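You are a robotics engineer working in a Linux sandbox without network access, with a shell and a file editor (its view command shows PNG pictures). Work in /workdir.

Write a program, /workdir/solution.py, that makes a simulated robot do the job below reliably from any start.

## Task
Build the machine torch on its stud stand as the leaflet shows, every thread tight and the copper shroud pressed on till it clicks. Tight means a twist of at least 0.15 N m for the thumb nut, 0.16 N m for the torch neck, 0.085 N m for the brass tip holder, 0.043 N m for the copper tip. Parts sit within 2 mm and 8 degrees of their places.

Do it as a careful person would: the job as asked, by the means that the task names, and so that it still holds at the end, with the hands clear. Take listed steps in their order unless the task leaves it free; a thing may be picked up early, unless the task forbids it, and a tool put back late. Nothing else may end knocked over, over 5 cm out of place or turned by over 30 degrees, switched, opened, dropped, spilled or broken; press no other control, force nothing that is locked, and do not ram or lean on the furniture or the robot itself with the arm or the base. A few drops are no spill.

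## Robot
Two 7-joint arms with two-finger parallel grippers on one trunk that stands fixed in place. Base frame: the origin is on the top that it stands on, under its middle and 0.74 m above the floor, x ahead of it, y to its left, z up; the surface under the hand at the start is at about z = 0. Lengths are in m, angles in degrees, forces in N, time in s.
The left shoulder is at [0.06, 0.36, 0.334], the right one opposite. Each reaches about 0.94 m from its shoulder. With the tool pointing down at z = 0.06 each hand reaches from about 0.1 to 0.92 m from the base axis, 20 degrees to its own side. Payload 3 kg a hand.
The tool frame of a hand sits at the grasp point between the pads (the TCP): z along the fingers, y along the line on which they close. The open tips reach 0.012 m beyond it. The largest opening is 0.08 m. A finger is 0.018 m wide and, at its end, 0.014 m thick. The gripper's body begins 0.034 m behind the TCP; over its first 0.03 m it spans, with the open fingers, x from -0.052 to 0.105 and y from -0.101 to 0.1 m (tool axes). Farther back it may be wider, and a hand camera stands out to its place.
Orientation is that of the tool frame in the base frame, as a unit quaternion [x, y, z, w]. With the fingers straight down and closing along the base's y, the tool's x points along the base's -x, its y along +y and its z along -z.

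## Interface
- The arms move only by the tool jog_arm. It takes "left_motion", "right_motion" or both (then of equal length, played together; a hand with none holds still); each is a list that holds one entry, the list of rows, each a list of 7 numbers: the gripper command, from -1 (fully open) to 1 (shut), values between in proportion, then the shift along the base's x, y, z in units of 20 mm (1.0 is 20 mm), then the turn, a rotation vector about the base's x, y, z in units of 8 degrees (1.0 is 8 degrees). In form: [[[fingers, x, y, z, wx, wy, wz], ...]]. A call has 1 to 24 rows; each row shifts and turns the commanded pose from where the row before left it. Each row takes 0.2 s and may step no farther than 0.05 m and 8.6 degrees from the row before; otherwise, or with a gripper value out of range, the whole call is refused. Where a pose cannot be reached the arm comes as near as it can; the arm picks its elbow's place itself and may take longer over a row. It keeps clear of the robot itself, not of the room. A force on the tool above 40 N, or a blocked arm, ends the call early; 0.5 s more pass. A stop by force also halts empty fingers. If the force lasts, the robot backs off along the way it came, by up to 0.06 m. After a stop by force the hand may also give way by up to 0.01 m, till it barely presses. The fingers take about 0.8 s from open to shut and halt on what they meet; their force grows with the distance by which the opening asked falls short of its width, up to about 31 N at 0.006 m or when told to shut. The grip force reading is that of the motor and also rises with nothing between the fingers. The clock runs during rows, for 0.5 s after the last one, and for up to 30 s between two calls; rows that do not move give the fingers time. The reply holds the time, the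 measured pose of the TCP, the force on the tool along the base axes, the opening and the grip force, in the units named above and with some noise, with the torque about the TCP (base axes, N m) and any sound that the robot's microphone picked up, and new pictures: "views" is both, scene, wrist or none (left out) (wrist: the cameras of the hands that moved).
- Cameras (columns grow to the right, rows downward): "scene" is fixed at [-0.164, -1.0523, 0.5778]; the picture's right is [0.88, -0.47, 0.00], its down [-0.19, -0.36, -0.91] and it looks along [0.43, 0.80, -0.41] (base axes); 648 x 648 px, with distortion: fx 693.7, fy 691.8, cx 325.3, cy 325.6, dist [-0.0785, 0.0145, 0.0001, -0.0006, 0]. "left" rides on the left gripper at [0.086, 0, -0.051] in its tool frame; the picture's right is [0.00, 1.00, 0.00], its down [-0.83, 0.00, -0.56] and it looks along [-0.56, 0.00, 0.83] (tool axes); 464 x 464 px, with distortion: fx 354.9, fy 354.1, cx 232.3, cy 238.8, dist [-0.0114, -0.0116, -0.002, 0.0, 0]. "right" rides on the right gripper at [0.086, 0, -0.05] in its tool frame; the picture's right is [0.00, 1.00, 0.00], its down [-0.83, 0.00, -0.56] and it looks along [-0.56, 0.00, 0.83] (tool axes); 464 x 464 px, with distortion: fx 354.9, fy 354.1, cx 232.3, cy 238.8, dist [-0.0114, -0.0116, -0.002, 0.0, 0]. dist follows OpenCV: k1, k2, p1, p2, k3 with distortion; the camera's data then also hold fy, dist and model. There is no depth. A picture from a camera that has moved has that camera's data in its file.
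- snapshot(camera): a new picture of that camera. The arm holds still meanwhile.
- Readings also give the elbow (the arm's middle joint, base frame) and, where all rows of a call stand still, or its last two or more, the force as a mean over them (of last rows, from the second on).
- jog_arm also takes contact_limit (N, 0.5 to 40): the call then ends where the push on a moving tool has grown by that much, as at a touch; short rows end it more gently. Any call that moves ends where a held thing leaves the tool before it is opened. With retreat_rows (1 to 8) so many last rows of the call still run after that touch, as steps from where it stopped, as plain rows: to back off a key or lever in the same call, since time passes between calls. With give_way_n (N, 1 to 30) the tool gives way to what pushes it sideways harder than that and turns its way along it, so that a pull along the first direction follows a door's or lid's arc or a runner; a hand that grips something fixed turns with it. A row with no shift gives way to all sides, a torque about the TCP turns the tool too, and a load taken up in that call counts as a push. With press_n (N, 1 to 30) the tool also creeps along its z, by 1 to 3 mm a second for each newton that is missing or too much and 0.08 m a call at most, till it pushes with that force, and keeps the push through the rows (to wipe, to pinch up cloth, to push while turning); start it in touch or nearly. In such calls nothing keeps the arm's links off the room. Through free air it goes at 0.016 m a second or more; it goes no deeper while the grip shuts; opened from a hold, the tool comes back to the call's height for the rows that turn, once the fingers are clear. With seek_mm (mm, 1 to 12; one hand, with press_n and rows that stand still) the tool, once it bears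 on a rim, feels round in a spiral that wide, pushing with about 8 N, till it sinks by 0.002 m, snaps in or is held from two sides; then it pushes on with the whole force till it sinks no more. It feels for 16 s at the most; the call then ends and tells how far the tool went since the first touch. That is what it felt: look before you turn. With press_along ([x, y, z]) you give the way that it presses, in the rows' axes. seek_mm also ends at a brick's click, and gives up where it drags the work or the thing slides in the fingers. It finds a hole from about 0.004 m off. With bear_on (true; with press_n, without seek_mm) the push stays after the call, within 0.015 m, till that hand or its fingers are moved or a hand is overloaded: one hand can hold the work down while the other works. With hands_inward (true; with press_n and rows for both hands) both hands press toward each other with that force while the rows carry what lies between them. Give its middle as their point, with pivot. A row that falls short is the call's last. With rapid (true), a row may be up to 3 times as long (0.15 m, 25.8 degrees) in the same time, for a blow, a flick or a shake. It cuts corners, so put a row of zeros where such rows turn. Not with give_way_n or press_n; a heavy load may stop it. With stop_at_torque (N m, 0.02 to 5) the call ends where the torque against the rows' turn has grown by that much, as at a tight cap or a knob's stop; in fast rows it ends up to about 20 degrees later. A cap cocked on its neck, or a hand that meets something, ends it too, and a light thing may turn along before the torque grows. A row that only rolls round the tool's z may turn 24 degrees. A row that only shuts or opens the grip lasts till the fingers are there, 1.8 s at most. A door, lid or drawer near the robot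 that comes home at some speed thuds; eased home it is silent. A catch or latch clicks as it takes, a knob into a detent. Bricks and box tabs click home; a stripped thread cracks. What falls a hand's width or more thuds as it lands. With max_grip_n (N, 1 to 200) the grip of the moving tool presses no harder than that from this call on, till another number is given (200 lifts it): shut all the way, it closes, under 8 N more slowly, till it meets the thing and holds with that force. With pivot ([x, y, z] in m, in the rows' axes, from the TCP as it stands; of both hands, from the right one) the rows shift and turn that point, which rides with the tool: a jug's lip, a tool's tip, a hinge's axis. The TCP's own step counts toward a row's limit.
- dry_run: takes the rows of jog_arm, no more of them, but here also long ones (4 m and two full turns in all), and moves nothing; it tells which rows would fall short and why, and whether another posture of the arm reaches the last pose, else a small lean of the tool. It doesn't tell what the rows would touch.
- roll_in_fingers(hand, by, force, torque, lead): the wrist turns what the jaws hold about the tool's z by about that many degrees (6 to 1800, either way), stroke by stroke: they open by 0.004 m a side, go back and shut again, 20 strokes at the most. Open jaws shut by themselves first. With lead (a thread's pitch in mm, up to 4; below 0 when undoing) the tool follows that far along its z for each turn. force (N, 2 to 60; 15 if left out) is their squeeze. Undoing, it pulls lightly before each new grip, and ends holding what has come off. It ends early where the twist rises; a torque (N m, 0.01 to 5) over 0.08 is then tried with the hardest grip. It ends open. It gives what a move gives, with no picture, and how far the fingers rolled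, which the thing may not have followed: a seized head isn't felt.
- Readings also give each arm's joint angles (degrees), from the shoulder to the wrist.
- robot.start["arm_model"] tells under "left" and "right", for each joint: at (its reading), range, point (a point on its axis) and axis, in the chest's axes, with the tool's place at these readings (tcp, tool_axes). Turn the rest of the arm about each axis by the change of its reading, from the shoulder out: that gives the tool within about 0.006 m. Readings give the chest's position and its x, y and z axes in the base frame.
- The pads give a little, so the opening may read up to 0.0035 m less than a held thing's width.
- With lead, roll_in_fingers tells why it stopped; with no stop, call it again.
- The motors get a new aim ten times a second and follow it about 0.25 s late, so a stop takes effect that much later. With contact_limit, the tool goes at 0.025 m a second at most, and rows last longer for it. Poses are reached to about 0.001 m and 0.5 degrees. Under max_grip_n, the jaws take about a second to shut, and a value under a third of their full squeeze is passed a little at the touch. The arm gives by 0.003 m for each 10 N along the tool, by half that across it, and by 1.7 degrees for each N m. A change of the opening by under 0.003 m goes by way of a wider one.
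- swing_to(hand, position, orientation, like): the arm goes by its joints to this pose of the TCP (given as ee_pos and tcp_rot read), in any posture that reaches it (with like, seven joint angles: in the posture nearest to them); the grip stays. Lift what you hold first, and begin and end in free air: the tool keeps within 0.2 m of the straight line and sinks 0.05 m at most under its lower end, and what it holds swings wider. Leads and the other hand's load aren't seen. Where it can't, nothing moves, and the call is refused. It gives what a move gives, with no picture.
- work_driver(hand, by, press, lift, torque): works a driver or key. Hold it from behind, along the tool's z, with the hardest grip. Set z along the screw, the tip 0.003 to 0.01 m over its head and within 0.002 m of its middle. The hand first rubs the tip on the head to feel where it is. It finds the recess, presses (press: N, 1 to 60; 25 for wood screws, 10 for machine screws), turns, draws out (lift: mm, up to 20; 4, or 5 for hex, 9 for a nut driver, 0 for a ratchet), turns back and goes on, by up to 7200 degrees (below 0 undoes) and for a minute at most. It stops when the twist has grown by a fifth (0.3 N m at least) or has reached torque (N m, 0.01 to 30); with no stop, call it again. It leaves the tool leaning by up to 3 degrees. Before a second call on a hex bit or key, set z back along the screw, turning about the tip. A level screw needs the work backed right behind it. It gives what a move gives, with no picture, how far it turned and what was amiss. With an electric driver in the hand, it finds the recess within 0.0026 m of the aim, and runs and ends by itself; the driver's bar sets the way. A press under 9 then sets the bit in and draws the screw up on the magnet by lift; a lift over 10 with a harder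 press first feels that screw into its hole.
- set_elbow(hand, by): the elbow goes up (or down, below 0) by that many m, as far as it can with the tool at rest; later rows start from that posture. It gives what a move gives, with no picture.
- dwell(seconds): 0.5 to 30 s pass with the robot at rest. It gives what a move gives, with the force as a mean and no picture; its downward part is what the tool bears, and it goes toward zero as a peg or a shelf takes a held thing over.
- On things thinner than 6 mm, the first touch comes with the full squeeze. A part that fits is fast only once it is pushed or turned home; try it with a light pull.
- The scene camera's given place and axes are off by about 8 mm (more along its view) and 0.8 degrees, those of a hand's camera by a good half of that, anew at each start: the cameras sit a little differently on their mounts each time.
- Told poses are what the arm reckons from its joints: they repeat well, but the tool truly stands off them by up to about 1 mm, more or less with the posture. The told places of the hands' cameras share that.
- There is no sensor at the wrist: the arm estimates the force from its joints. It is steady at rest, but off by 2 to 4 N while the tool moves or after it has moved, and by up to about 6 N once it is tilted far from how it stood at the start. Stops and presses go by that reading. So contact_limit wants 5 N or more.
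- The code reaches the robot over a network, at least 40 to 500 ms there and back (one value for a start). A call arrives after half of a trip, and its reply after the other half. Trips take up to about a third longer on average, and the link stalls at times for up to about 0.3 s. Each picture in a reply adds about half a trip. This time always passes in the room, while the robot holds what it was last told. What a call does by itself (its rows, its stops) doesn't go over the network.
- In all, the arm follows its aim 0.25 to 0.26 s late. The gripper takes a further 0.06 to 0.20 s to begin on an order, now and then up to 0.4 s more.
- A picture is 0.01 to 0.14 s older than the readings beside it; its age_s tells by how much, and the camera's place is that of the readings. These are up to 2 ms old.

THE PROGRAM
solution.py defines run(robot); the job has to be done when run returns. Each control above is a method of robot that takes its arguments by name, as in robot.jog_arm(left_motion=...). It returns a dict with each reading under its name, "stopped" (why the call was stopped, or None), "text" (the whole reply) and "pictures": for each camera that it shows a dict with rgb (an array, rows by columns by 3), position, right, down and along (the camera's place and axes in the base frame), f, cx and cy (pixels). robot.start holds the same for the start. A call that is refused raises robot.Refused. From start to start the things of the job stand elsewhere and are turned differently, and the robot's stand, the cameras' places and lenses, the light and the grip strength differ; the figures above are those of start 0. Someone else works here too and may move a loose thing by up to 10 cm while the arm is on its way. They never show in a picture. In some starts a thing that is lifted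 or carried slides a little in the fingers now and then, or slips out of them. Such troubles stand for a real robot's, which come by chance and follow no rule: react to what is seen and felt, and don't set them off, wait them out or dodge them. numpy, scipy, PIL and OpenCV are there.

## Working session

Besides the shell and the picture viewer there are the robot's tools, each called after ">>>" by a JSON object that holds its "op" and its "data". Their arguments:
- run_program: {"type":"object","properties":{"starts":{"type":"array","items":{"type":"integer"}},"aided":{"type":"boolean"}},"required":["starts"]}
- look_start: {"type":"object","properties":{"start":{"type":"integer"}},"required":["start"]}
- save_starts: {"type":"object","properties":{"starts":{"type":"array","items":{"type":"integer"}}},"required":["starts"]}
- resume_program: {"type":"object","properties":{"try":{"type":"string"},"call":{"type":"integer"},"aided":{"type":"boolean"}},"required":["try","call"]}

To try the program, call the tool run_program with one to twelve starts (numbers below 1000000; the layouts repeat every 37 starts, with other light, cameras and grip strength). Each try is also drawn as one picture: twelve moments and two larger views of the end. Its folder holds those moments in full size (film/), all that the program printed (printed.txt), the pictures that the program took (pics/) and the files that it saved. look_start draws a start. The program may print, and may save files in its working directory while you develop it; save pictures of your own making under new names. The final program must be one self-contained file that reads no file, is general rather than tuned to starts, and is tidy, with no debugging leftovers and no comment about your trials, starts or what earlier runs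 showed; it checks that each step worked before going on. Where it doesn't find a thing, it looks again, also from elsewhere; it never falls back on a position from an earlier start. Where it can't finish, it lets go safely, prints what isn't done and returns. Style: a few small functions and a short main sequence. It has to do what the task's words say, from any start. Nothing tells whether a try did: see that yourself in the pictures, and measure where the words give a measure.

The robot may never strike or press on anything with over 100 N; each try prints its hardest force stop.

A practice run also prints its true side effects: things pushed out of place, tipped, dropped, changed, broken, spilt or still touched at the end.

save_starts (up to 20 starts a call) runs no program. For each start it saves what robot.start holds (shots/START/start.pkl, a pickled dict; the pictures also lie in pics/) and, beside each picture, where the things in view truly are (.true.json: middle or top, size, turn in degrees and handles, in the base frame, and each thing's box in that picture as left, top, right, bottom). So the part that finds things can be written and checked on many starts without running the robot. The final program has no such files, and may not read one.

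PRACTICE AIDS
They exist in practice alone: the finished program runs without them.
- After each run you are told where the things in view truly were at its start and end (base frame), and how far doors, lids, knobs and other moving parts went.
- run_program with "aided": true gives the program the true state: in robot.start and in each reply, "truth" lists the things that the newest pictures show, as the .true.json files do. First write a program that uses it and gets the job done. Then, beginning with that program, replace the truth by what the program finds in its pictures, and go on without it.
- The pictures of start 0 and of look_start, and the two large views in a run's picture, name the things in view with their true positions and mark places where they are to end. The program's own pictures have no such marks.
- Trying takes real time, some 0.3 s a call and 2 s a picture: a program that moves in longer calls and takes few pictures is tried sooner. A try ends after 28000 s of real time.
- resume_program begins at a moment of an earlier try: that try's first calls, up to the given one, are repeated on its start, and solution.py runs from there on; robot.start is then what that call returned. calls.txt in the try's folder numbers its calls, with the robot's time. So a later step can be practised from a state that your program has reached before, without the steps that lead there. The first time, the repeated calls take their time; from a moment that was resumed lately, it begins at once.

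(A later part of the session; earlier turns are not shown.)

```bash
cd /workdir && cat src/g_work.py src/h_build.py
```

```text
# ------------------------------------------------------------------ handling

STILL = [[1, 0, 0, 0, 0, 0, 0]] * 2   # rows in which a hand that holds something stands still


@dataclass
class Place:
    """Where a part is to go: its seats, how far above them it begins to go on and ends, and the thing under them."""
    seats: np.ndarray
    entry: float = 0.0
    base: Thing = None


def squeeze(kind):
    return 31 if kind in PLATES + LONG_PARTS else 16


def home_in(arm, thing, hold, others):
    """From the standoff, measures the part on the way in, and brings the open fingers round it."""
    level = angle(thing.axis, UP) % 90 < 0.1 or angle(thing.axis, UP) % 90 > 89.9
    spread = (1.5, 1.5, 1) + (0.001 if level else 1.5,) * 2 + (3,)
    views, known = [], replace(thing)
    for back in (STANDOFF, 0.03):
        arm.slide(backed(thing.T @ hold, back))
        views.append(look(arm))
        seen = track(known, views, spread, others)
        note('   home_in', round(seen.score, 2), round(rate(seen, views[-1:], others), 2), ((seen.middle - known.middle) * 1000).round(1), turn_of(seen.T[:3, :3] @ known.T[:3, :3].T).round(1))
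        if rate(seen, views[-1:], others) < LIKELY * min(1, views[-1].outline(seen, others)[-1] / 0.6):
            raise Mishap(f"the {thing.kind} is not where it was")
        thing.T = seen.T
    arm.slide(backed(thing.T @ hold, 0.012), contact_limit=10)
    arm.slide(thing.T @ hold, contact_limit=8)
    if apart(arm.T, thing.T @ hold)[0] > 2 * MM:
        raise Mishap(f"the fingers do not get round the {thing.kind}")
    return views


def grip(arm, thing, width):
    """Shuts the fingers on the part, which is the arm's load from then on."""
    arm.set_fingers(0, max_grip_n=squeeze(thing.kind))
    if not width - 3.5 * MM < arm.gap < width + 2.5 * MM:
        arm.set_fingers(opening_for(thing.kind))
        raise Mishap(f"the fingers did not shut on the {thing.kind}")
    arm.load = Thing(thing.kind, inv(arm.T) @ thing.T)


def check_grip(arm, view):
    """Measures how the load sits in the fingers."""
    known, axes = arm.carried[0], arm.T[:3, :3]
    yaw = 0.001 if known.shape.round else 0.5
    seen = track(known, [view], (3, 0.5, 3, 0.5, 8, yaw), [], axes)
    shift, twist = np.linalg.norm(seen.middle - known.middle), apart(seen.T, known.T)[1]
    note('   check_grip', round(seen.score, 2), ((seen.middle - known.middle) @ axes * 1000).round(1), (turn_of(seen.T[:3, :3] @ known.T[:3, :3].T) @ axes).round(1))
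    if seen.score < LIKELY:
        raise Mishap(f"the {known.kind} has shifted in the fingers")
    if shift < 1.5 * MM and twist < 4:
        seen = fit(known, [view], (0.3, 0.3, 0.3, 0.2, 0.5, yaw), [], axes)
    arm.load.T = inv(arm.T) @ seen.T


def lift(arm):
    """Raises the load till it is clear of what it stood on or between."""
    cell, held = arm.cell, arm.carried[0]
    rises = np.arange(0.015, 0.13, 0.005)
    gaps = cell.distance(apply(held.T, held.shape.skin) + rises[:, None, None] * UP).min(1)
    arm.slide(shifted(arm.T, rises[np.argmax(gaps > 0.012)] * UP), speed=0.4)
    arm.back_off(0.03)
    check_grip(arm, look(arm))


def let_go(arm):
    """Opens the fingers and draws the hand back. Gives the part that it held."""
    thing, arm.load = arm.carried[0], None
    arm.set_fingers(opening_for(thing.kind))
    arm.slide(backed(arm.T, 0.015), speed=0.3)
    arm.back_off(0.045)
    return thing


def pick(cell, thing, plan):
    _, arm, posture, thing.T, hold = plan
    note('PICK', thing.kind, arm.side, round(plan[0], 1), hold["pitch"], (hold["T"][:3, 3] * 1000).round(1), round(float(tilt_of(thing.T @ hold["T"]))))
    arm.other.make_room(thing.middle)
    arm.set_fingers(opening_for(thing.kind))
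    if not arm.travel(posture):
        raise Mishap(f"the hand finds no way to the {thing.kind}")
    home_in(arm, thing, hold["T"], cell.around(thing))
    grip(arm, thing, hold["width"])
    cell.things.remove(thing)
    lift(arm)
    return arm


def hand_over(giver, seats):
    """Passes the load to the other hand, which takes it so that it can go on the seats."""
    taker, kind = giver.other, giver.load.kind
    taker.set_fingers(opening_for(kind))
    for (giver_q, taker_q, giver.load.T, hold), _ in zip(plan_handover(giver, seats), range(6)):
        note('HANDOVER', giver_q.round(), taker_q.round(), hold["pitch"], (hold["T"][:3, 3] * 1000).round(1))
        taker.make_room(giver.chain.forward(giver_q)[0][0, :3, 3])
        if giver.travel(giver_q) and taker.travel(taker_q):
            break
    else:
        raise Mishap(f"the hands find no way to pass the {kind} on")
    check_grip(giver, look(giver))
    thing = giver.carried[0]
    home_in(taker, thing, hold["T"], [])
    grip(taker, thing, hold["width"])
    let_go(giver)
    taker.back_off(0.03)
    giver.make_room(seats[0, :3, 3])
    check_grip(taker, look(taker))
    return taker


def clear_height(cell, seat, kind):
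    """How far above the seat a part is clear of the things round it."""
    near = [thing for thing in cell.things if thing.distance(seat[None, :3, 3], 0.2)[0] < SHAPES[kind].radius + 0.05]
    return max([0] + [thing.box[1][2] - seat[2, 3] for thing in near if thing.kind in PARTS + FIXTURES]) + 0.022


def ways_to_put(arm, place):
    """Ways to set the load down, the best first: (the load turned to suit, posture above it, seat)."""
    kind = arm.load.kind
    loads = arm.load.T @ symmetries(kind)[[0, len(symmetries(kind)) // 2] if kind in TWO_ENDED else [0]]
    load = max(loads, key=lambda T: -T[2, 2])
    tools = place.seats @ inv(load)
    costs = np.where(tilt_of(tools) < 40, arm.cell.whim(len(tools)), np.inf)
    starts = shifted(tools, clear_height(arm.cell, place.seats[0], kind) * UP)
    ways = reachable(arm.cell, [arm], tools, starts, costs, opening_for(kind), ())
    return [(load, posture, place.seats[k]) for (_, k, _, posture), _ in zip(ways, range(5))]


def aim(arm, place, seat):
    """Brings the load over the seat, measuring both by the camera. Gives the seat as this hand sees it."""
    cell, base = arm.cell, place.base
    high = clear_height(cell, seat, arm.load.kind) * UP
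    aside = max((side * (0.02 + arm.load.shape.width / 2) * arm.T[:3, 1] for side in (-1, 1)),
                key=lambda shift: cell.hand_gap(shifted(arm.T, shift)[None], arm.gap, (), 0.02)[0])
    views, seen = [], seat
    for offsets in ([high + aside], [high, (place.entry + 0.006) * UP])[base is None:]:
        for offset in offsets:
            arm.slide(shifted(seen, offset) @ inv(arm.load.T))
        view = look(arm)
        check_grip(arm, view)
        view.carried = arm.carried
        views.append(view)
        if base is not None:
            found = track(base, views, (1.2, 1.2, 0.8, 0.001, 0.001, 0.001 if base.shape.round else 0.5), cell.around(base))
            note('   aim', round(found.score, 2), ((found.middle - base.middle) * 1000).round(1), turn_of(found.T[:3, :3] @ base.T[:3, :3].T).round(2))
            seen = found.T @ inv(base.T) @ seat
    arm.settle(shifted(seen, (place.entry + 0.003) * UP) @ inv(arm.load.T))
    return seen


def lower(arm, seat, entry):
    """Lowers the load till it meets something; if that is a rim, feels for the hole. Tells whether it is down."""
    def height():
        return arm.carried[0].T[2, 3] - seat[2, 3]

    enough = np.clip(entry / 2, 1.7 * MM, 3 * MM) if entry else 4 * MM
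    arm.slide(shifted(seat, -2.5 * MM * UP) @ inv(arm.load.T), contact_limit=6)
    note('   lower', round(height() * 1000, 1), 'of', round(entry * 1000, 1))
    for _ in range(2 if entry else 0):
        if height() > enough:
            arm.jog(STILL, press_n=9, seek_mm=3, press_along=[0, 0, -1])
            note('   sought', round(height() * 1000, 1), ((arm.carried[0].T[:2, 3] - seat[:2, 3]) * 1000).round(1))
        if enough < height() < entry - 3 * MM:
            arm.slide(shifted(arm.T, -(height() + 2 * MM) * UP), contact_limit=12)
            note('   lower', round(height() * 1000, 1))
    return height() < enough


def put(arm, place):
    """Brings the load onto its place, by way of the other hand if need be. Gives the arm that still holds it there."""
    ways = ways_to_put(arm, place)
    if not ways:
        arm = hand_over(arm, place.seats)
        ways = ways_to_put(arm, place)
    arm.other.make_room(place.seats[0, :3, 3])
    for arm.load.T, posture, seat in ways:
        if arm.travel(posture):
            break
    else:
        raise Mishap(f"the hand finds no way to set the {arm.load.kind} down")
    note('PUT', arm.load.kind, arm.side, arm.q.round())
    for _ in range(3):
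        seen = aim(arm, place, seat)
        if lower(arm, seen, place.entry):
            return arm, seen
        arm.slide(shifted(arm.T, (clear_height(arm.cell, seat, arm.load.kind) + seat[2, 3] - arm.carried[0].T[2, 3]) * UP), speed=0.4)
    raise Mishap(f"the {arm.load.kind} does not go on")


def blockers(cell, thing, place):
    """The loose parts that keep this one from going to the place, and else a plan to pick it."""
    found = in_the_way(cell, thing, -MM) + in_the_way(cell, Thing(thing.kind, place.seats[0]), 4 * MM)
    found = [other for other in found if other is not thing]
    plan = None if found else plan_pick(cell, thing, place.seats, [thing])
    if found or plan:
        return found, plan
    near = sorted((other for other in cell.loose if other is not thing), key=lambda other: min(
        other.distance(np.array([thing.middle, place.seats[0, :3, 3]]), 0.2)) - other.box[1][2] / 2)
    for count in (1, 2, 4):
        if plan_pick(cell, thing, place.seats, [thing] + near[:count]):
            return near[:count][::-1], None
    raise Mishap(f"the hands have no room for the {thing.kind}")


def fetch(cell, thing, place, waiting=()):
    """Takes the part up for the place, after setting aside what is in its way. Gives the arm that holds it."""
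    for _ in range(5):
        inspect(cell, thing)
        found, plan = blockers(cell, thing, place)
        if plan:
            return pick(cell, thing, plan)
        found = [other for other in found if other not in waiting]
        if not found:
            break
        set_aside(cell, found[0], (*waiting, thing))
    raise Mishap(f"the {thing.kind} is shut in")


def set_aside(cell, thing, waiting=()):
    """Stands a part upright on a free spot."""
    note('ASIDE', thing.kind, thing.middle.round(3))
    place = Place(free_seats(cell, thing))
    arm, seat = put(fetch(cell, thing, place, waiting), place)
    let_go(arm)
    cell.things.append(Thing(thing.kind, seat, thing.score))


def put_away(arm):
    """Lays the load down on a free spot, however it sits in the fingers."""
    cell, held = arm.cell, arm.carried[0]
    spot = free_seats(cell, held)[0, :3, 3]
    arm.other.make_room(spot)
    if arm.go_to_any(pose(spot + (0.04 + 2 * held.shape.size) * UP, turn(UP, np.arange(0, 360, 30)) @ DOWN)) is None:
        raise Failed(f"the {arm.side} hand finds no place to lay the {held.kind} down")
    arm.slide(pose(spot + 0.013 * UP, arm.T[:3, :3]), contact_limit=6)
    let_go(arm)
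    cell.last_seen = spot

# ------------------------------------------------------------------ the torch

@dataclass(frozen=True)
class Thread:
    start: float   # the height in mm at which the part rests on it, not yet turned
    pitch: float
    tight: float   # N m
    grip: float    # N; the fingers slip before the thread can come to harm
    tool: float    # the height of the tool over the part's bottom, in mm


@dataclass(frozen=True)
class Step:
    """A part, what it is aimed by, and the heights in mm at which its bottom begins to go on and ends."""
    kind: str
    base: str
    entry: float
    seat: float
    x: float = 0
    y: float = 0
    thread: Thread = None

    def pose(self, cell, height=None):
        return cell.built[0].T @ pose(np.array([self.x, self.y, self.seat if height is None else height]) * MM)

    def place(self, cell):
        end = self.seat if self.thread is None else self.thread.start
        yaws = np.arange(0, 360, 180 if self.kind in PLATES else 15)
        base = next((thing for thing in cell.built if thing.kind == self.base), None)
        return Place(self.pose(cell, end) @ pose(R=turn(UP, yaws)), (self.entry - end) * MM, base)


STEPS = [
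    Step("insulating plate", "stand", 84.7, 21.9),
    Step("spring housing", "stand", 84.7, 29.8),
    *[Step("die spring", "spring housing", 45.8, 34, x, y) for x, y in POCKETS],
    Step("neck plate", "stand", 84.7, 46),
    *[Step("thumb nut", "neck plate", 84.7, 67.8, x, 0, Thread(74.3, 1.0, 0.15, 31, 17.5)) for x in STUDS],
    Step("torch neck", "neck plate", 83.5, 72.1, thread=Thread(78.4, 2.0, 0.16, 26, 66)),
    Step("insulator ring", "torch neck", 156, 140.2),
    Step("brass tip holder", "torch neck", 156, 148.7, thread=Thread(152.9, 1.25, 0.085, 26, 20)),
    Step("gas diffuser", "brass tip holder", 172.7, 148.8),
    Step("copper tip", "torch neck", 172.7, 166, thread=Thread(169.4, 1.0, 0.043, 26, 21)),
    Step("copper shroud", "torch neck", 195, 139.8),
]
STROKE = 240   # degrees that the wrist turns in one go


def roll(arm, degrees, pitch=0.0, **options):
    """Turns the tool about its own axis, clockwise for degrees above 0, following a thread of that pitch."""
    n, z = max(1, math.ceil(abs(degrees) / 24)), arm.T[:3, 2]
    row = [1 - arm.opening / 0.04, *(z * pitch * MM * degrees / 360 / n / 0.02).tolist(), *(z * degrees / n / 8).tolist()]
    return arm.jog([row] * n, **options)


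def felt_twist(arm, count=1):
    replies = [arm.set_fingers(arm.opening) for _ in range(count)]
    return float(np.mean([reply[arm.side + "_moment"][2] for reply in replies]))


class Screwing:
    """Screws a part home that rests on its thread, stroke by stroke, watching it go down."""

    def __init__(self, cell, part, step):
        self.cell, self.part, self.step, self.thread = cell, part, step, step.thread
        self.arm = max(cell.arms, key=lambda arm: np.linalg.norm(part.middle - arm.foot))
        self.hold = pose([0, 0, self.thread.tool * MM], DOWN)
        self.others = cell.around(part)
        self.start = self.seat = None

    @property
    def height(self):
        return self.part.T[2, 3] - self.seat

    def come_down(self):
        """Brings the open hand round the part, with the wrist wound back."""
        arm, part = self.arm, self.part
        arm.other.make_room(part.middle)
        arm.set_fingers(opening_for(part.kind))
        poses = part.T @ symmetries(part.kind)
        index, Q = arm.chain.postures(backed(poses @ self.hold, STANDOFF), ELBOWS[:1] + [10, 0, -15, 0, 0, 0, 0])
        k = np.argmin(np.abs(Q[:, 6] - 75) + 1000 * (Q[:, 6] > 108))
        if not arm.travel(Q[k]):
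            raise Mishap(f"the hand finds no way to the {part.kind}")
        part.T = poses[index[k]]
        views = home_in(arm, part, self.hold, self.others)
        base = self.step.place(self.cell).base
        seen = track(base, views, (1.2, 1.2, 1, 0.001, 0.001, 0.5), self.cell.around(base))
        self.start, self.seat = arm.T, self.step.seat * MM + seen.T[2, 3] - base.T[2, 3]
        note('   come_down', arm.q.round(), 'height', round(self.height * 1000, 2), 'base', round(seen.score, 2), ((seen.middle - base.middle) * 1000).round(1))

    def wind_back(self):
        """Opens the fingers, turns back, measures the part, and gets ready to grip it again. Gives the degrees turned."""
        arm, part = self.arm, self.part
        arm.set_fingers(opening_for(part.kind))
        turned = (turn_of(arm.T[:3, :3] @ self.start[:3, :3].T) @ self.start[:3, 2] + 60) % 360 - 60
        roll(arm, -turned)
        yaw = 0.001 if part.shape.round else 20
        seen = track(part, [look(arm)], (0.15, 0.15, 1.2, 0.001, 0.001, yaw), self.others)
        part.T = min(seen.T @ symmetries(part.kind), key=lambda T: apart(T @ self.hold, self.start)[1] + 1000 * (
            arm.q[6] - turn_of((T @ self.hold)[:3, :3] @ arm.T[:3, :3].T) @ arm.T[:3, 2] > 114))
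        note('   stroke', round(turned), 'height', round(self.height * 1000, 2), round(seen.score, 2), arm.q.round())
        if seen.score < LIKELY:
            raise Mishap(f"the {part.kind} has come off its thread")
        if abs(arm.q[2]) > 45:
            arm.back_off(STANDOFF)
            self.come_down()
        else:
            arm.slide(part.T @ self.hold)
        return turned

    def run_down(self):
        idle = 0
        while idle < 3:
            before = self.height
            self.arm.set_fingers(0, max_grip_n=14)
            pressing = {"press_n": 5} if idle else {}
            roll(self.arm, STROKE, self.thread.pitch, stop_at_torque=0.15, **pressing)
            self.wind_back()
            stalled = before - self.height < 0.4 * self.thread.pitch * MM * STROKE / 360
            if self.height < 1.5 * MM and stalled:
                return
            idle = idle + 1 if stalled else 0
        raise Mishap(f"the {self.part.kind} does not run down its thread")

    def tighten(self):
        """Turns on in small steps till the twist, felt as what falls away on letting go, is well over the least."""
        arm, goal = self.arm, 1.3 * self.thread.tight + 0.025
        for _ in range(3):
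            free = felt_twist(arm)
            arm.set_fingers(0, max_grip_n=self.thread.grip)
            for _ in range(STROKE // 5):
                moment = roll(arm, 5, self.thread.pitch)[arm.side + "_moment"][2]
                if moment - free > goal:
                    held = felt_twist(arm, 3)
                    arm.set_fingers(opening_for(self.part.kind))
                    free = felt_twist(arm, 3)
                    note('   twist', round(held - free, 3), 'goal', round(goal, 3))
                    if held - free > goal:
                        return
                    arm.set_fingers(0)
            self.wind_back()
        raise Mishap(f"the {self.part.kind} does not get tight")

    def finish(self):
        self.come_down()
        self.run_down()
        self.tighten()
        self.arm.slide(backed(self.arm.T, 0.015), speed=0.3)
        self.arm.back_off(0.045)
        seat = self.step.pose(self.cell)
        self.part.T = pose(seat[:3, 3], track(self.part, [look(self.arm)], (0.3, 0.3, 0.5, 0.001, 0.001, 20), self.others).T[:3, :3])


def press_home(arm, since):
    """Presses the shroud on till it clicks."""
    for force in (12, 25):
        arm.jog(STILL * 2, press_n=force, press_along=[0, 0, -1])
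        if any("snap" in sound or "click" in sound for sound in arm.cell.sounds[since:]):
            return
    raise Mishap("the copper shroud does not click")


def is_in_place(cell, arm, part):
    """Whether the part is seen at its place: from where the hand is, else from two other sides."""
    others = cell.around(part)
    for closer in (False, True):
        views = views_round(cell, part.middle, 0.145 + part.shape.size) if closer else [look(arm)]
        seen = track(part, views, (0.4 + closer, 0.4 + closer, 3, 2, 2, 1), others)
        note('   in place', round(seen.score, 2), ((seen.middle - part.middle) * 1000).round(1), round(angle(seen.axis, UP), 1))
        if seen.score > LIKELY and np.linalg.norm(seen.middle - part.middle) < 2.5 * MM and angle(seen.axis, UP) < 6:
            return True
    return False


def mount(cell, step):
    place, since = step.place(cell), len(cell.sounds)
    arm, seat = put(fetch(cell, find(cell, step.kind), place), place)
    if step.kind == "copper shroud":
        press_home(arm, since)
    let_go(arm)
    part, cell.last_seen = Thing(step.kind, seat), seat[:3, 3] * [1, 1, 0]
    if not is_in_place(cell, arm, part):
        raise Mishap(f"the {step.kind} is not in its place")
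    cell.things.append(part)
    if step.thread:
        Screwing(cell, part, step).finish()
    part.T[:3, 3] = step.pose(cell)[:3, 3]
    cell.built.append(part)


def recover(cell):
    """Gets both hands empty and into free air."""
    for arm in cell.arms:
        if arm.load is None and arm.margin(arm.q)[0] < 0:
            arm.set_fingers(max(arm.gap + 6 * MM, arm.opening))
            arm.back_off(0.06)
    for arm in cell.arms:
        if arm.load is not None:
            put_away(arm)


def persist(cell, job, *arguments):
    """Does the job, with new tries after mishaps."""
    for cell.mishaps in range(8):
        try:
            if cell.mishaps:
                recover(cell)
            return job(cell, *arguments)
        except Mishap as mishap:
            print("trying again:", mishap)
            note('MISHAP', mishap)
    raise Failed("too many mishaps")


def shut_in_later(cell):
    """The loose parts that would be hard to get at beside what is built before them."""
    found, things = [], list(cell.things)
    for step, following in zip([None] + STEPS, STEPS + [None]):
        if step:
            cell.things.append(Thing(step.kind, step.pose(cell)))
        loose = [thing for thing in things if thing.kind in PARTS]
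        for thing in loose if following else ():
            if thing.kind == following.kind and thing not in found and cell.built[0].distance(thing.middle[None], 0.2)[0] < 0.11:
                plan = plan_pick(cell, thing, following.place(cell).seats, loose)
                if plan is None or plan[0] > 9:
                    found.append(thing)
    cell.things = things
    return found


def clear_the_stand(cell):
    while crowding := shut_in_later(cell):
        set_aside(cell, max(crowding, key=lambda thing: thing.box[1][2]))


def get_bearings(cell):
    """Finds the leaflet, the stand, the boards and the parts, keeping high over the table till then."""
    clutter = Thing("clutter", pose([0.3, 0, 0]))
    cell.things = [clutter, Thing("leaflet's strip", pose([0.57, 0, 0]))]
    leaflet = read_leaflet(cell)
    cell.things = [clutter, leaflet]
    known, views = [leaflet] + [Thing("robot's foot", pose(arm.foot)) for arm in cell.arms], []
    for offset in (0, 0.08):
        if any(lacking(kind, known) for kind in FIXTURES + PARTS):
            views += survey(cell, offset)
            take_stock(views, known)
    cell.things, cell.built = known, [thing for thing in known if thing.kind == "stand"]
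    if not cell.built:
        raise Failed("the stand is not in sight")
```

```bash
cd /workdir && cat src/c_vision.py
```

```text
# ------------------------------------------------------------------ pictures

EDGE = 0.018   # the change of tone over a pixel that counts as half an edge
DETAIL = 1.5e-4
QUARTER = np.array([[0, 1], [-1, 0]], np.float32)


def sample(image, xy, how=cv2.INTER_LINEAR, border=cv2.BORDER_REPLICATE):
    """The image's values at the points (any leading shape)."""
    flat = np.asarray(xy, np.float32).reshape(-1, 2)
    places = np.resize(flat, (math.ceil(max(len(flat), 1) / 200), 200, 2))
    values = cv2.remap(image, places, None, how, borderMode=border)
    return values.reshape(-1, *image.shape[2:])[:len(flat)].reshape(*xy.shape[:-1], *image.shape[2:])


def pixels(image, xy):
    return sample(image, xy, cv2.INTER_NEAREST, cv2.BORDER_CONSTANT)


def hidden(P, eye, things):
    """Which of the points lie behind the things."""
    way, covered = unit(eye - P), np.zeros(len(P), bool)
    for thing in things:
        ahead = np.maximum(((thing.middle - P) * way).sum(1), 0)
        size = thing.shape.size
        if (np.linalg.norm(P + ahead[:, None] * way - thing.middle, axis=1) < size).any():
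            ahead = np.maximum(ahead - size, 1.5 * MM)
            for _ in range(10):
                distance = thing.distance(P + ahead[:, None] * way)
                covered |= distance < -0.2 * MM
                ahead += np.maximum(distance + 0.5 * MM, 1.5 * MM)
    return covered


class View:
    """A picture of a hand's camera, with the camera's corrected pose."""

    def __init__(self, picture, arm):
        self.arm, self.rgb = arm, picture["rgb"]
        self.told = frame(picture["position"], picture["along"], picture["right"])
        self.T = self.told @ arm.mount
        self.focal, self.centre = (picture["f"], picture["fy"]), (picture["cx"], picture["cy"])
        self.dist = [float(k) for k in picture["dist"]]
        self.size = self.rgb.shape[0]
        self.carried = arm.carried
        self.robot = np.full(self.rgb.shape[:2], 9999, np.uint16)   # how many mm away the robot's own body is

    @property
    def eye(self):
        return self.T[:3, 3]

    @cached_property
    def tones(self):
        """Lightness, red against green, and yellow against blue."""
        rgb = cv2.GaussianBlur(self.rgb.astype(np.float32) / np.float32(self.arm.white), (0, 0), 0.7)
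        r, g, b = cv2.split(np.sqrt(rgb + np.float32(0.05)))
        return cv2.merge([(r + g + b) / 3, 1.2 * (r - g), 1.2 * ((r + g) / 2 - b)])

    @cached_property
    def colours(self):
        """For each pixel, the bits of the colours that it may be."""
        light, a, b = cv2.split(cv2.GaussianBlur(self.tones, (0, 0), 0.7))
        image = cv2.merge([np.degrees(np.arctan2(b, a)), np.hypot(a, b) / light, light])
        bits = sum(cv2.inRange(image, *(tuple(map(float, end)) for end in COLOURS[name])) & BIT[name] for name in COLOURS)
        return np.where(self.robot < 9999, bits & (255 - GREYS), bits)

    @cached_property
    def detail(self):
        """From 0 to 1, how much the lightness changes in every direction near each pixel."""
        least = cv2.cornerMinEigenVal(self.tones[..., 0], 9, 3)
        return least / (least + np.float32(DETAIL))

    def unexplained(self, things):
        """The colours that are left when those of the known things are taken out."""
        bits = self.colours.copy()
        for thing in things:
            for solid in thing.shape.solids:
                xy = self.project(apply(thing.T, solid.corners)).round().astype(np.int32)
                low, high = np.clip([xy.min(0) - 3, xy.max(0) + 4], 0, self.size)
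                if (high > low).all():
                    hull, part = cv2.convexHull(xy - low), bits[low[1]:high[1], low[0]:high[0]]
                    gone = 255 if thing.kind == "leaflet" else KIN.get(solid.colour, GREYS)
                    mask = cv2.fillConvexPoly(np.zeros_like(part), hull, gone)
                    part &= ~cv2.polylines(mask, [hull], True, gone | GREYS, 4)
        return bits

    def project(self, P):
        T = inv(self.T).astype(P.dtype)
        x, y, z = np.moveaxis(P @ T[:3, :3].T + T[:3, 3], -1, 0)
        x, y = (np.clip(v / np.maximum(z, 1e-3), -1.3, 1.3) for v in (x, y))
        k1, k2, p1, p2, _ = self.dist
        rr = x * x + y * y
        stretch = 1 + rr * (k1 + rr * k2) + 2 * (p2 * x + p1 * y)
        return np.stack([(x * stretch + rr * p2) * self.focal[0] + self.centre[0],
                         (y * stretch + rr * p1) * self.focal[1] + self.centre[1]], -1)

    def rays(self, xy):
        """The rays through the pixels, in the camera's frame."""
        K = np.array([[self.focal[0], 0, self.centre[0]], [0, self.focal[1], self.centre[1]], [0, 0, 1]])
        flat = cv2.undistortPoints(np.asarray(xy, float).reshape(-1, 1, 2), K, np.array(self.dist))[:, 0]
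        return np.column_stack([flat, np.ones(len(flat))])

    def depth(self, P):
        return np.maximum((P - self.eye) @ self.T[:3, 2], 0.01)

    def shows(self, P, xy=None):
        """Which of the points are in the picture and not behind the robot."""
        xy = self.project(P) if xy is None else xy
        inside = np.abs(xy - self.size / 2) < self.size / 2 - 4
        return inside[..., 0] & inside[..., 1] & (pixels(self.robot, xy) * MM > self.depth(P))

    def outline(self, thing, others=()):
        """The thing's edge points in sight (in the room, in the picture), their normals, and its faces in sight."""
        edges, tangents, skin, colours = thing.shape.seen_from(apply(inv(thing.T), self.eye))
        P = apply(thing.T, np.vstack([edges, skin]))
        xy = self.project(P)
        covers = [*others, *(load for load in self.carried if load.kind != thing.kind)]
        shown = self.shows(P, xy) & ~hidden(P, self.eye, covers)
        a, b = np.flatnonzero(shown[:len(edges)]), shown[len(edges):]
        along = unit(self.project(P[a] + 1e-4 * tangents[a] @ thing.T[:3, :3].T) - xy[a])
        return P[a], xy[a], along @ QUARTER, xy[len(edges):][b], colours[b], shown.mean()

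    def find_edges(self, xy, normals, width):
        """For each point, the offset along its normal to the likeliest edge, and how clear that edge is (0 to 1)."""
        offsets = np.arange(-width - 1, width + 1.01, 0.5)
        line = xy[:, None] + offsets[:, None] * normals[:, None]
        profile = sum(sample(self.tones, line + k * (normals @ QUARTER)[:, None]) for k in (-1, 0, 1)) / 3
        slope = np.linalg.norm(profile[:, 2:] - profile[:, :-2], axis=2)
        left, middle, right = slope[:, :-2], slope[:, 1:-1], slope[:, 2:]
        offsets = offsets[2:-2]
        merit = np.sqrt(middle) * (middle >= left) * (middle >= right) * np.exp(-0.7 * (offsets / width) ** 2)
        best = np.arange(len(xy)), merit.argmax(1)
        l, m, r = left[best], middle[best], right[best]
        between = np.clip(0.25 * (l - r) / np.minimum(l - 2 * m + r, -1e-9), -0.3, 0.3)
        return offsets[best[1]] + between, (merit[best] > 0) * m * m / (m * m + EDGE * EDGE)


# ------------------------------------------------------------------ finding things in pictures

FREE = (20, 20, 20, 20, 20, 20)        # how far a guess may be off: mm along x, y, z and degrees about them
LEVEL = (20, 20, 0.3, 0.001, 0.001, 20)
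LIKELY, SURE = 0.22, 0.3               # the least ratings of a thing that is taken to be there, from afar and close by


def leeway(spread, axes):
    """A matrix whose columns are the shifts and turns that the spread allows along the axes."""
    return np.kron(np.eye(2), axes) * np.array(spread) * np.repeat([MM, np.pi / 180], 3)


def fit(thing, views, spread=FREE, others=(), axes=np.eye(3), first=None):
    """The thing moved so that its edges lie on those in the views, beginning with its middle at first."""
    prior = inv(leeway(spread, axes) @ leeway(spread, axes).T)
    centre = pose(thing.shape.middle)
    start = thing.T @ centre
    T = start if first is None else first
    for width in (14, 9, 6, 6, 4, 3, 2, 2, 1.5)[0 if thing.shape.size > 0.09 else 2 if thing.shape.size > 0.04 else 4:]:
        H, g = prior, prior @ np.r_[start[:3, 3] - T[:3, 3], np.radians(turn_of(start[:3, :3] @ T[:3, :3].T))]
        for view in views:
            P, xy, normals = view.outline(Thing(thing.kind, T @ inv(centre)), others)[:3]
            if len(P) < 5:
                continue
            offsets, clear = view.find_edges(xy, normals, width)
            push = np.column_stack([((view.project(P + 1e-4 * e) - xy) * normals).sum(1) * 1e4 for e in np.eye(3)])
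            J = np.hstack([push, np.cross(P - T[:3, 3], push)])
            weights = clear / (1 + (offsets / (0.35 * width)) ** 2)
            H, g = H + J.T @ (weights[:, None] * J), g + J.T @ (weights * offsets)
        T = nudged(T, np.linalg.solve(H, g))
    return Thing(thing.kind, T @ inv(centre))


def rate(thing, views, others=()):
    """How well the views bear the thing out, from 0 to 1, by its edges and its colours."""
    sums, weight = np.zeros(3), 0
    for view in views:
        _, xy, normals, faces, bits, share = view.outline(thing, others)
        if len(xy) > 4 and len(faces) > 2:
            offsets, clear = view.find_edges(xy, normals, 2)
            halo = view.project(apply(thing.T, thing.shape.halo(apply(inv(thing.T), view.eye))))
            left = view.unexplained(others)
            colour = 0.35 * (pixels(view.colours, faces) & bits > 0) + 0.65 * (pixels(left, faces) & bits > 0)
            sums += share * np.array([np.mean(clear * np.exp(-(offsets / 1.2) ** 2)), colour.mean(),
                                      np.mean(pixels(left, halo) & thing.shape.hues > 0)])
            weight += share
    return merit(*sums / max(weight, 0.01)) * min(1, weight / np.clip(0.6 * len(views), 0.6, 1.4))


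def clash(thing, others):
    """Which share of the thing would lie in the table or in another thing."""
    inside = apply(thing.T, thing.shape.skin - 2.5 * MM * thing.shape.normals)
    return max(np.mean(distances < 0) for distances in [inside[:, 2]] + [other.distance(inside, 0.01) for other in others])


def merit(edge, colour, spill):
    return edge * np.minimum(1, colour / 0.8) ** 0.7 * (1 - spill) ** 1.5


def glance(shape, T, sights, blur):
    """A quick, rough rating of many poses of the shape's middle."""
    sums = weight = 0
    for view, colours in sights:
        toward = np.einsum("nij,ni->nj", T[:, :3, :3], view.eye - T[:, :3, 3])
        used, index = np.unique((toward @ OUTLOOKS.T).argmax(1), return_inverse=True)
        points, bits = (np.array(part)[index] for part in zip(*map(shape.outlook, used)))
        P = apply(T.astype(np.float32), points)
        xy = view.project(P)
        shown = view.shows(P[:, :48], xy[:, :48])
        along = xy[:, 48:96] - xy[:, :48]
        width = max(1.2, float(blur * view.focal[0] / view.depth(T[0, :3, 3])))
        normals = along @ QUARTER * (width / (np.hypot(along[..., :1], along[..., 1:]) + 1e-6))
        step = sample(view.tones, xy[:, :48] + normals) - sample(view.tones, xy[:, :48] - normals)
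        step = np.einsum("nij,nij->ni", step, step)
        seen = pixels(colours, xy[:, 96:])
        sums = sums + np.array([(shown * step / (step + (EDGE * (1.5 + 0.5 * width)) ** 2)).mean(1),
                                (seen[:, :32] & bits > 0).mean(1), (seen[:, 32:] & shape.hues > 0).mean(1)])
        weight = weight + shown.mean(1)
    return merit(*np.minimum(1, sums / np.maximum(weight, min(len(sights), 1.6))))


def track(thing, views, spread, others, axes=np.eye(3)):
    """The thing found again, and rated, where it may have moved by about the spread."""
    rng, best = np.random.default_rng(0), thing.T @ pose(thing.shape.middle)
    sights = [(view, view.unexplained(others)) for view in views]
    for scale in (1.5, 0.6, 0.25):
        steps = scale * rng.normal(0, 1, (200, 6)) @ leeway(spread, axes).T * (np.arange(200) > 0)[:, None]
        T = pose(best[:3, 3] + steps[:, :3], Rotation.from_rotvec(steps[:, 3:]).as_matrix() @ best[:3, :3])
        best = T[glance(thing.shape, T, sights, 0.3 * scale * max(spread[:3]) * MM).argmax()]
    options = [fit(thing, views, spread, others, axes, first) for first in (None, best)]
    for option in options:
        option.score = rate(option, views, others)
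    return options[int(options[1].score > 1.1 * options[0].score)]


def spots(shape, sights, places):
    """Of the places, those where two or more views show a patch of the shape's colours, the best first."""
    bits = np.bitwise_or.reduce(shape.colours[shape.colours != BIT["white"]])
    small_and_grey = not shape.hues and shape.round
    total, count = np.zeros((2, len(places)))
    for view, colours in sights:
        xy = view.project(places)
        shown = view.shows(places, xy)
        if shown.any():
            mask = (colours & GREYS > 0) * view.detail if small_and_grey else (colours & bits > 0).astype(np.float32)
            size = 1 + round(0.8 * shape.width * view.focal[0] / np.median(view.depth(places[shown])))
            patch = cv2.blur(mask, (size, size)) - 0.8 * cv2.blur(mask, (4 * size, 4 * size))
            total[shown] += np.sqrt(sample(patch, xy[shown]).clip(0))
            count += shown
    evidence = (total / (count + 0.2)) ** 2 * (count > 1)
    least = max(0.03, 0.2 * evidence.max(initial=0))
    while evidence.max(initial=0) > least:
        spot = places[evidence.argmax()]
        evidence[np.linalg.norm((places - spot) * [1, 1, 0.4], axis=1) < max(min(1.7 * shape.radius, 0.06), 0.7 * shape.height)] = 0
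        yield spot


def lowering(shape, spot, things):
    """A function that lowers poses of the shape's middle onto the table or the level things near the spot."""
    cells = (np.arange(100) - 50) * 2 * MM
    floor, heights = grid(spot[1] + cells, spot[0] + cells, [0])[:, [1, 0, 2]], np.zeros(100 * 100, np.float32)
    for thing in things:
        if thing.axis[2] > 0.99 and thing.distance(spot[None], 0.1)[0] < 0.08:
            local = apply(inv(thing.T), floor) * [1, 1, 0]
            for solid in thing.shape.solids:
                over = solid.distance(local + (solid.z0 + solid.z1) / 2 * UP) < -1.5 * MM
                heights[over] = np.maximum(heights[over], thing.T[2, 3] + solid.z1)
    feet = shape.edges[::1 + len(shape.edges) // 60] - shape.middle

    def lower(T):
        P = apply(T, feet)
        under = pixels(heights.reshape(100, 100), (P[..., :2] - spot[:2]) / (2 * MM) + 50)
        return shifted(T, (under - P[..., 2]).max(1)[:, None] * UP)
    return lower


def attitudes(kind):
    """The ways in which a thing of that kind may rest, and which of them are level."""
    if kind in FIXTURES:
        tilts = [(0, 0, yaw) for yaw in range(0, 360, 12)]
    elif kind in PLATES:
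        tilts = [(tilt, way, yaw) for tilt, way in ((0, 0), (20, 0), (20, 90), (20, 180), (20, 270)) for yaw in range(0, 180, 15)]
    else:
        ends = (0,) if kind in TWO_ENDED else (0, 180)
        tilts = [(end, 0, yaw) for end in ends for yaw in range(0, 60, 60 if SHAPES[kind].round else 20)]
        tilts += [(tilt, 90, yaw) for tilt in (90, 72, 108)[:3 if kind in LONG_PARTS else 1] for yaw in range(0, 180 * len(ends), 15)]
        tilts += [(abs(end - tilt), 0, yaw + tilt) for end in ends for tilt in (30, 60) for yaw in range(0, 360, 60)]
    tilt, way, yaw = np.array(tilts, float).T
    return turn(UP, yaw + way) @ turn(Y, tilt) @ turn(UP, -way), tilt % 90 == 0


def climb(kind, spot, sights, others):
    """The few likeliest resting poses of the middle near the spot: the best of a grid, bettered by ever smaller steps."""
    shape, rng = SHAPES[kind], np.random.default_rng(0)
    lower = lowering(shape, spot, [] if kind in FIXTURES else others)
    R, level = attitudes(kind)
    shift = 0.11 * shape.width
    offsets = grid(np.arange(-2, 3), np.arange(-2, 3), [0]) * 1.4 * shift + np.linspace(-0.4, 0.4, 25)[rng.permutation(25), None] * (
        R[:, None, :, 2] * max(0, shape.height - shape.width) + R[:, None, :, 0] * (2 * shape.radius - shape.width) * (kind in PLATES))
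    T = pose(spot + offsets, R[:, None])
    for keep in (20, 16, 12, 9, 7, 5, 4, 4):
        T = lower(T.reshape(-1, 4, 4)).reshape(T.shape)
        ratings = glance(shape, T.reshape(-1, 4, 4), sights, 0.6 * shift).reshape(T.shape[:2])
        order = np.argsort(-ratings.max(1) * np.where(level, 1, 0.9))[:keep]
        best, level = T[order, ratings.argmax(1)[order]], level[order]
        steps = rng.normal(0, 1, (len(best), 16, 6)) * shift * np.repeat([1, 1.5 / shape.size], 3) * (np.arange(16) > 0)[:, None]
        steps[level, :, 3:5] = 0
        R = Rotation.from_rotvec(steps[..., 3:].reshape(-1, 3)).as_matrix().reshape(-1, 16, 3, 3)
        T = pose(best[:, None, :3, 3] + steps[..., :3], R @ best[:, None, :3, :3])
        shift = max(0.66 * shift, 0.3 * MM)
    return best


def refit(thing, views, others):
    """The thing fitted to the views and rated: level, unless it clearly fits better at a slant."""
    tilt, middle = angle(thing.axis, UP), pose(thing.shape.middle)
    slant = 90 * round(tilt / 90) - tilt
    options = []
    if abs(slant) < 15:
        levelled = nudged(thing.T @ middle, np.r_[0, 0, 0, unit(np.cross(UP, thing.axis)) * math.radians(slant)])
        options.append((fit(Thing(thing.kind, levelled @ inv(middle)), views, LEVEL), 1.4 if thing.kind in FIXTURES else 1))
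    if thing.kind not in FIXTURES:
        options.append((fit(thing, views), 0.9))
    for option, odds in options:
        option.score = rate(option, views, others) * odds * max(0, 1 - 4 * clash(option, others))
    return max((option for option, _ in options), key=lambda option: option.score)


def settle_on(kind, middles, views, others):
    """The best thing that comes of these poses of its middle, or of turning the best of them about."""
    shape = SHAPES[kind]
    distinct = [T for i, T in enumerate(middles) if not any(
        np.linalg.norm(T[:3, 3] - U[:3, 3]) < 2 * MM and angle(T[:3, 2], U[:3, 2]) < 10
        and (shape.round or angle(T[:3, 0], U[:3, 0]) < 5) for U in middles[:i])]
    things = [refit(Thing(kind, T @ pose(-shape.middle)), views, others) for T in distinct[:3]]
    flips = [turn(UP, a) for a in (90, 180, 270)] if kind in FIXTURES else [turn(X, 180)] * (kind not in PLATES + TWO_ENDED)
    for _ in range(2 if kind in FIXTURES else 1):
        best = max(things, key=lambda thing: thing.score)
        things += [refit(Thing(kind, best.T @ pose(shape.middle, R) @ pose(-shape.middle)), views, others) for R in flips]
    return max(things, key=lambda thing: thing.score)


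def nearest_views(views, point):
    return sorted((view for view in views if view.shows(point[None])[0]), key=lambda view: np.linalg.norm(view.eye - point))[:4]


def candidates(kind, views, known, tries):
    """Things of that kind that the views may show besides the known ones."""
    shape, sights = SHAPES[kind], {view: view.unexplained(known) for view in views}
    step = max(3 * MM, shape.width / 8)
    heights = [0.01] if kind in FIXTURES else np.arange(0.006, max(shape.height / 2, shape.width / 2) + 0.02, 0.01)
    eyes = np.array([view.eye for view in views])
    places = grid(np.arange(0.06, 0.62, step), np.arange(eyes[:, 1].min() - 0.2, eyes[:, 1].max() + 0.2, step), heights)
    places = places.astype(np.float32)
    for spot, _ in zip(spots(shape, sights.items(), places), range(tries)):
        close = nearest_views(views, spot)
        near = [thing for thing in known if thing.distance(spot[None], 0.2)[0] < 0.1 + shape.radius]
        yield settle_on(kind, climb(kind, spot, [(view, sights[view]) for view in close], near), close, near)


def lacking(kind, known):
    return COUNTS.get(kind, 1) - sum(thing.kind == kind for thing in known)


def take_stock(views, known, mistaken=()):
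    """Adds to the known things those missing ones that the views show. Where kinds compete, the best fit wins."""
    def worth(thing):
        return thing.score / (1 + any(m.kind == thing.kind and apart(m.T, thing.T)[0] < 0.015 for m in mistaken))

    for group in (FIXTURES, FIXTURES, PLATES, LONG_PARTS, SMALL_PARTS, PARTS):
        found = [thing for kind in group if lacking(kind, known)
                 for thing in candidates(kind, views, known, lacking(kind, known) + 2 + 2 * (not SHAPES[kind].hues))]
        while found := [thing for thing in found if lacking(thing.kind, known) and worth(thing) > LIKELY]:
            known.append(max(found, key=worth))
            found.remove(known[-1])
            for i, thing in enumerate(found):
                if known[-1].distance(thing.middle[None], 0.2)[0] < thing.shape.size + 0.02:
                    found[i] = refit(thing, nearest_views(views, thing.middle), known)
```

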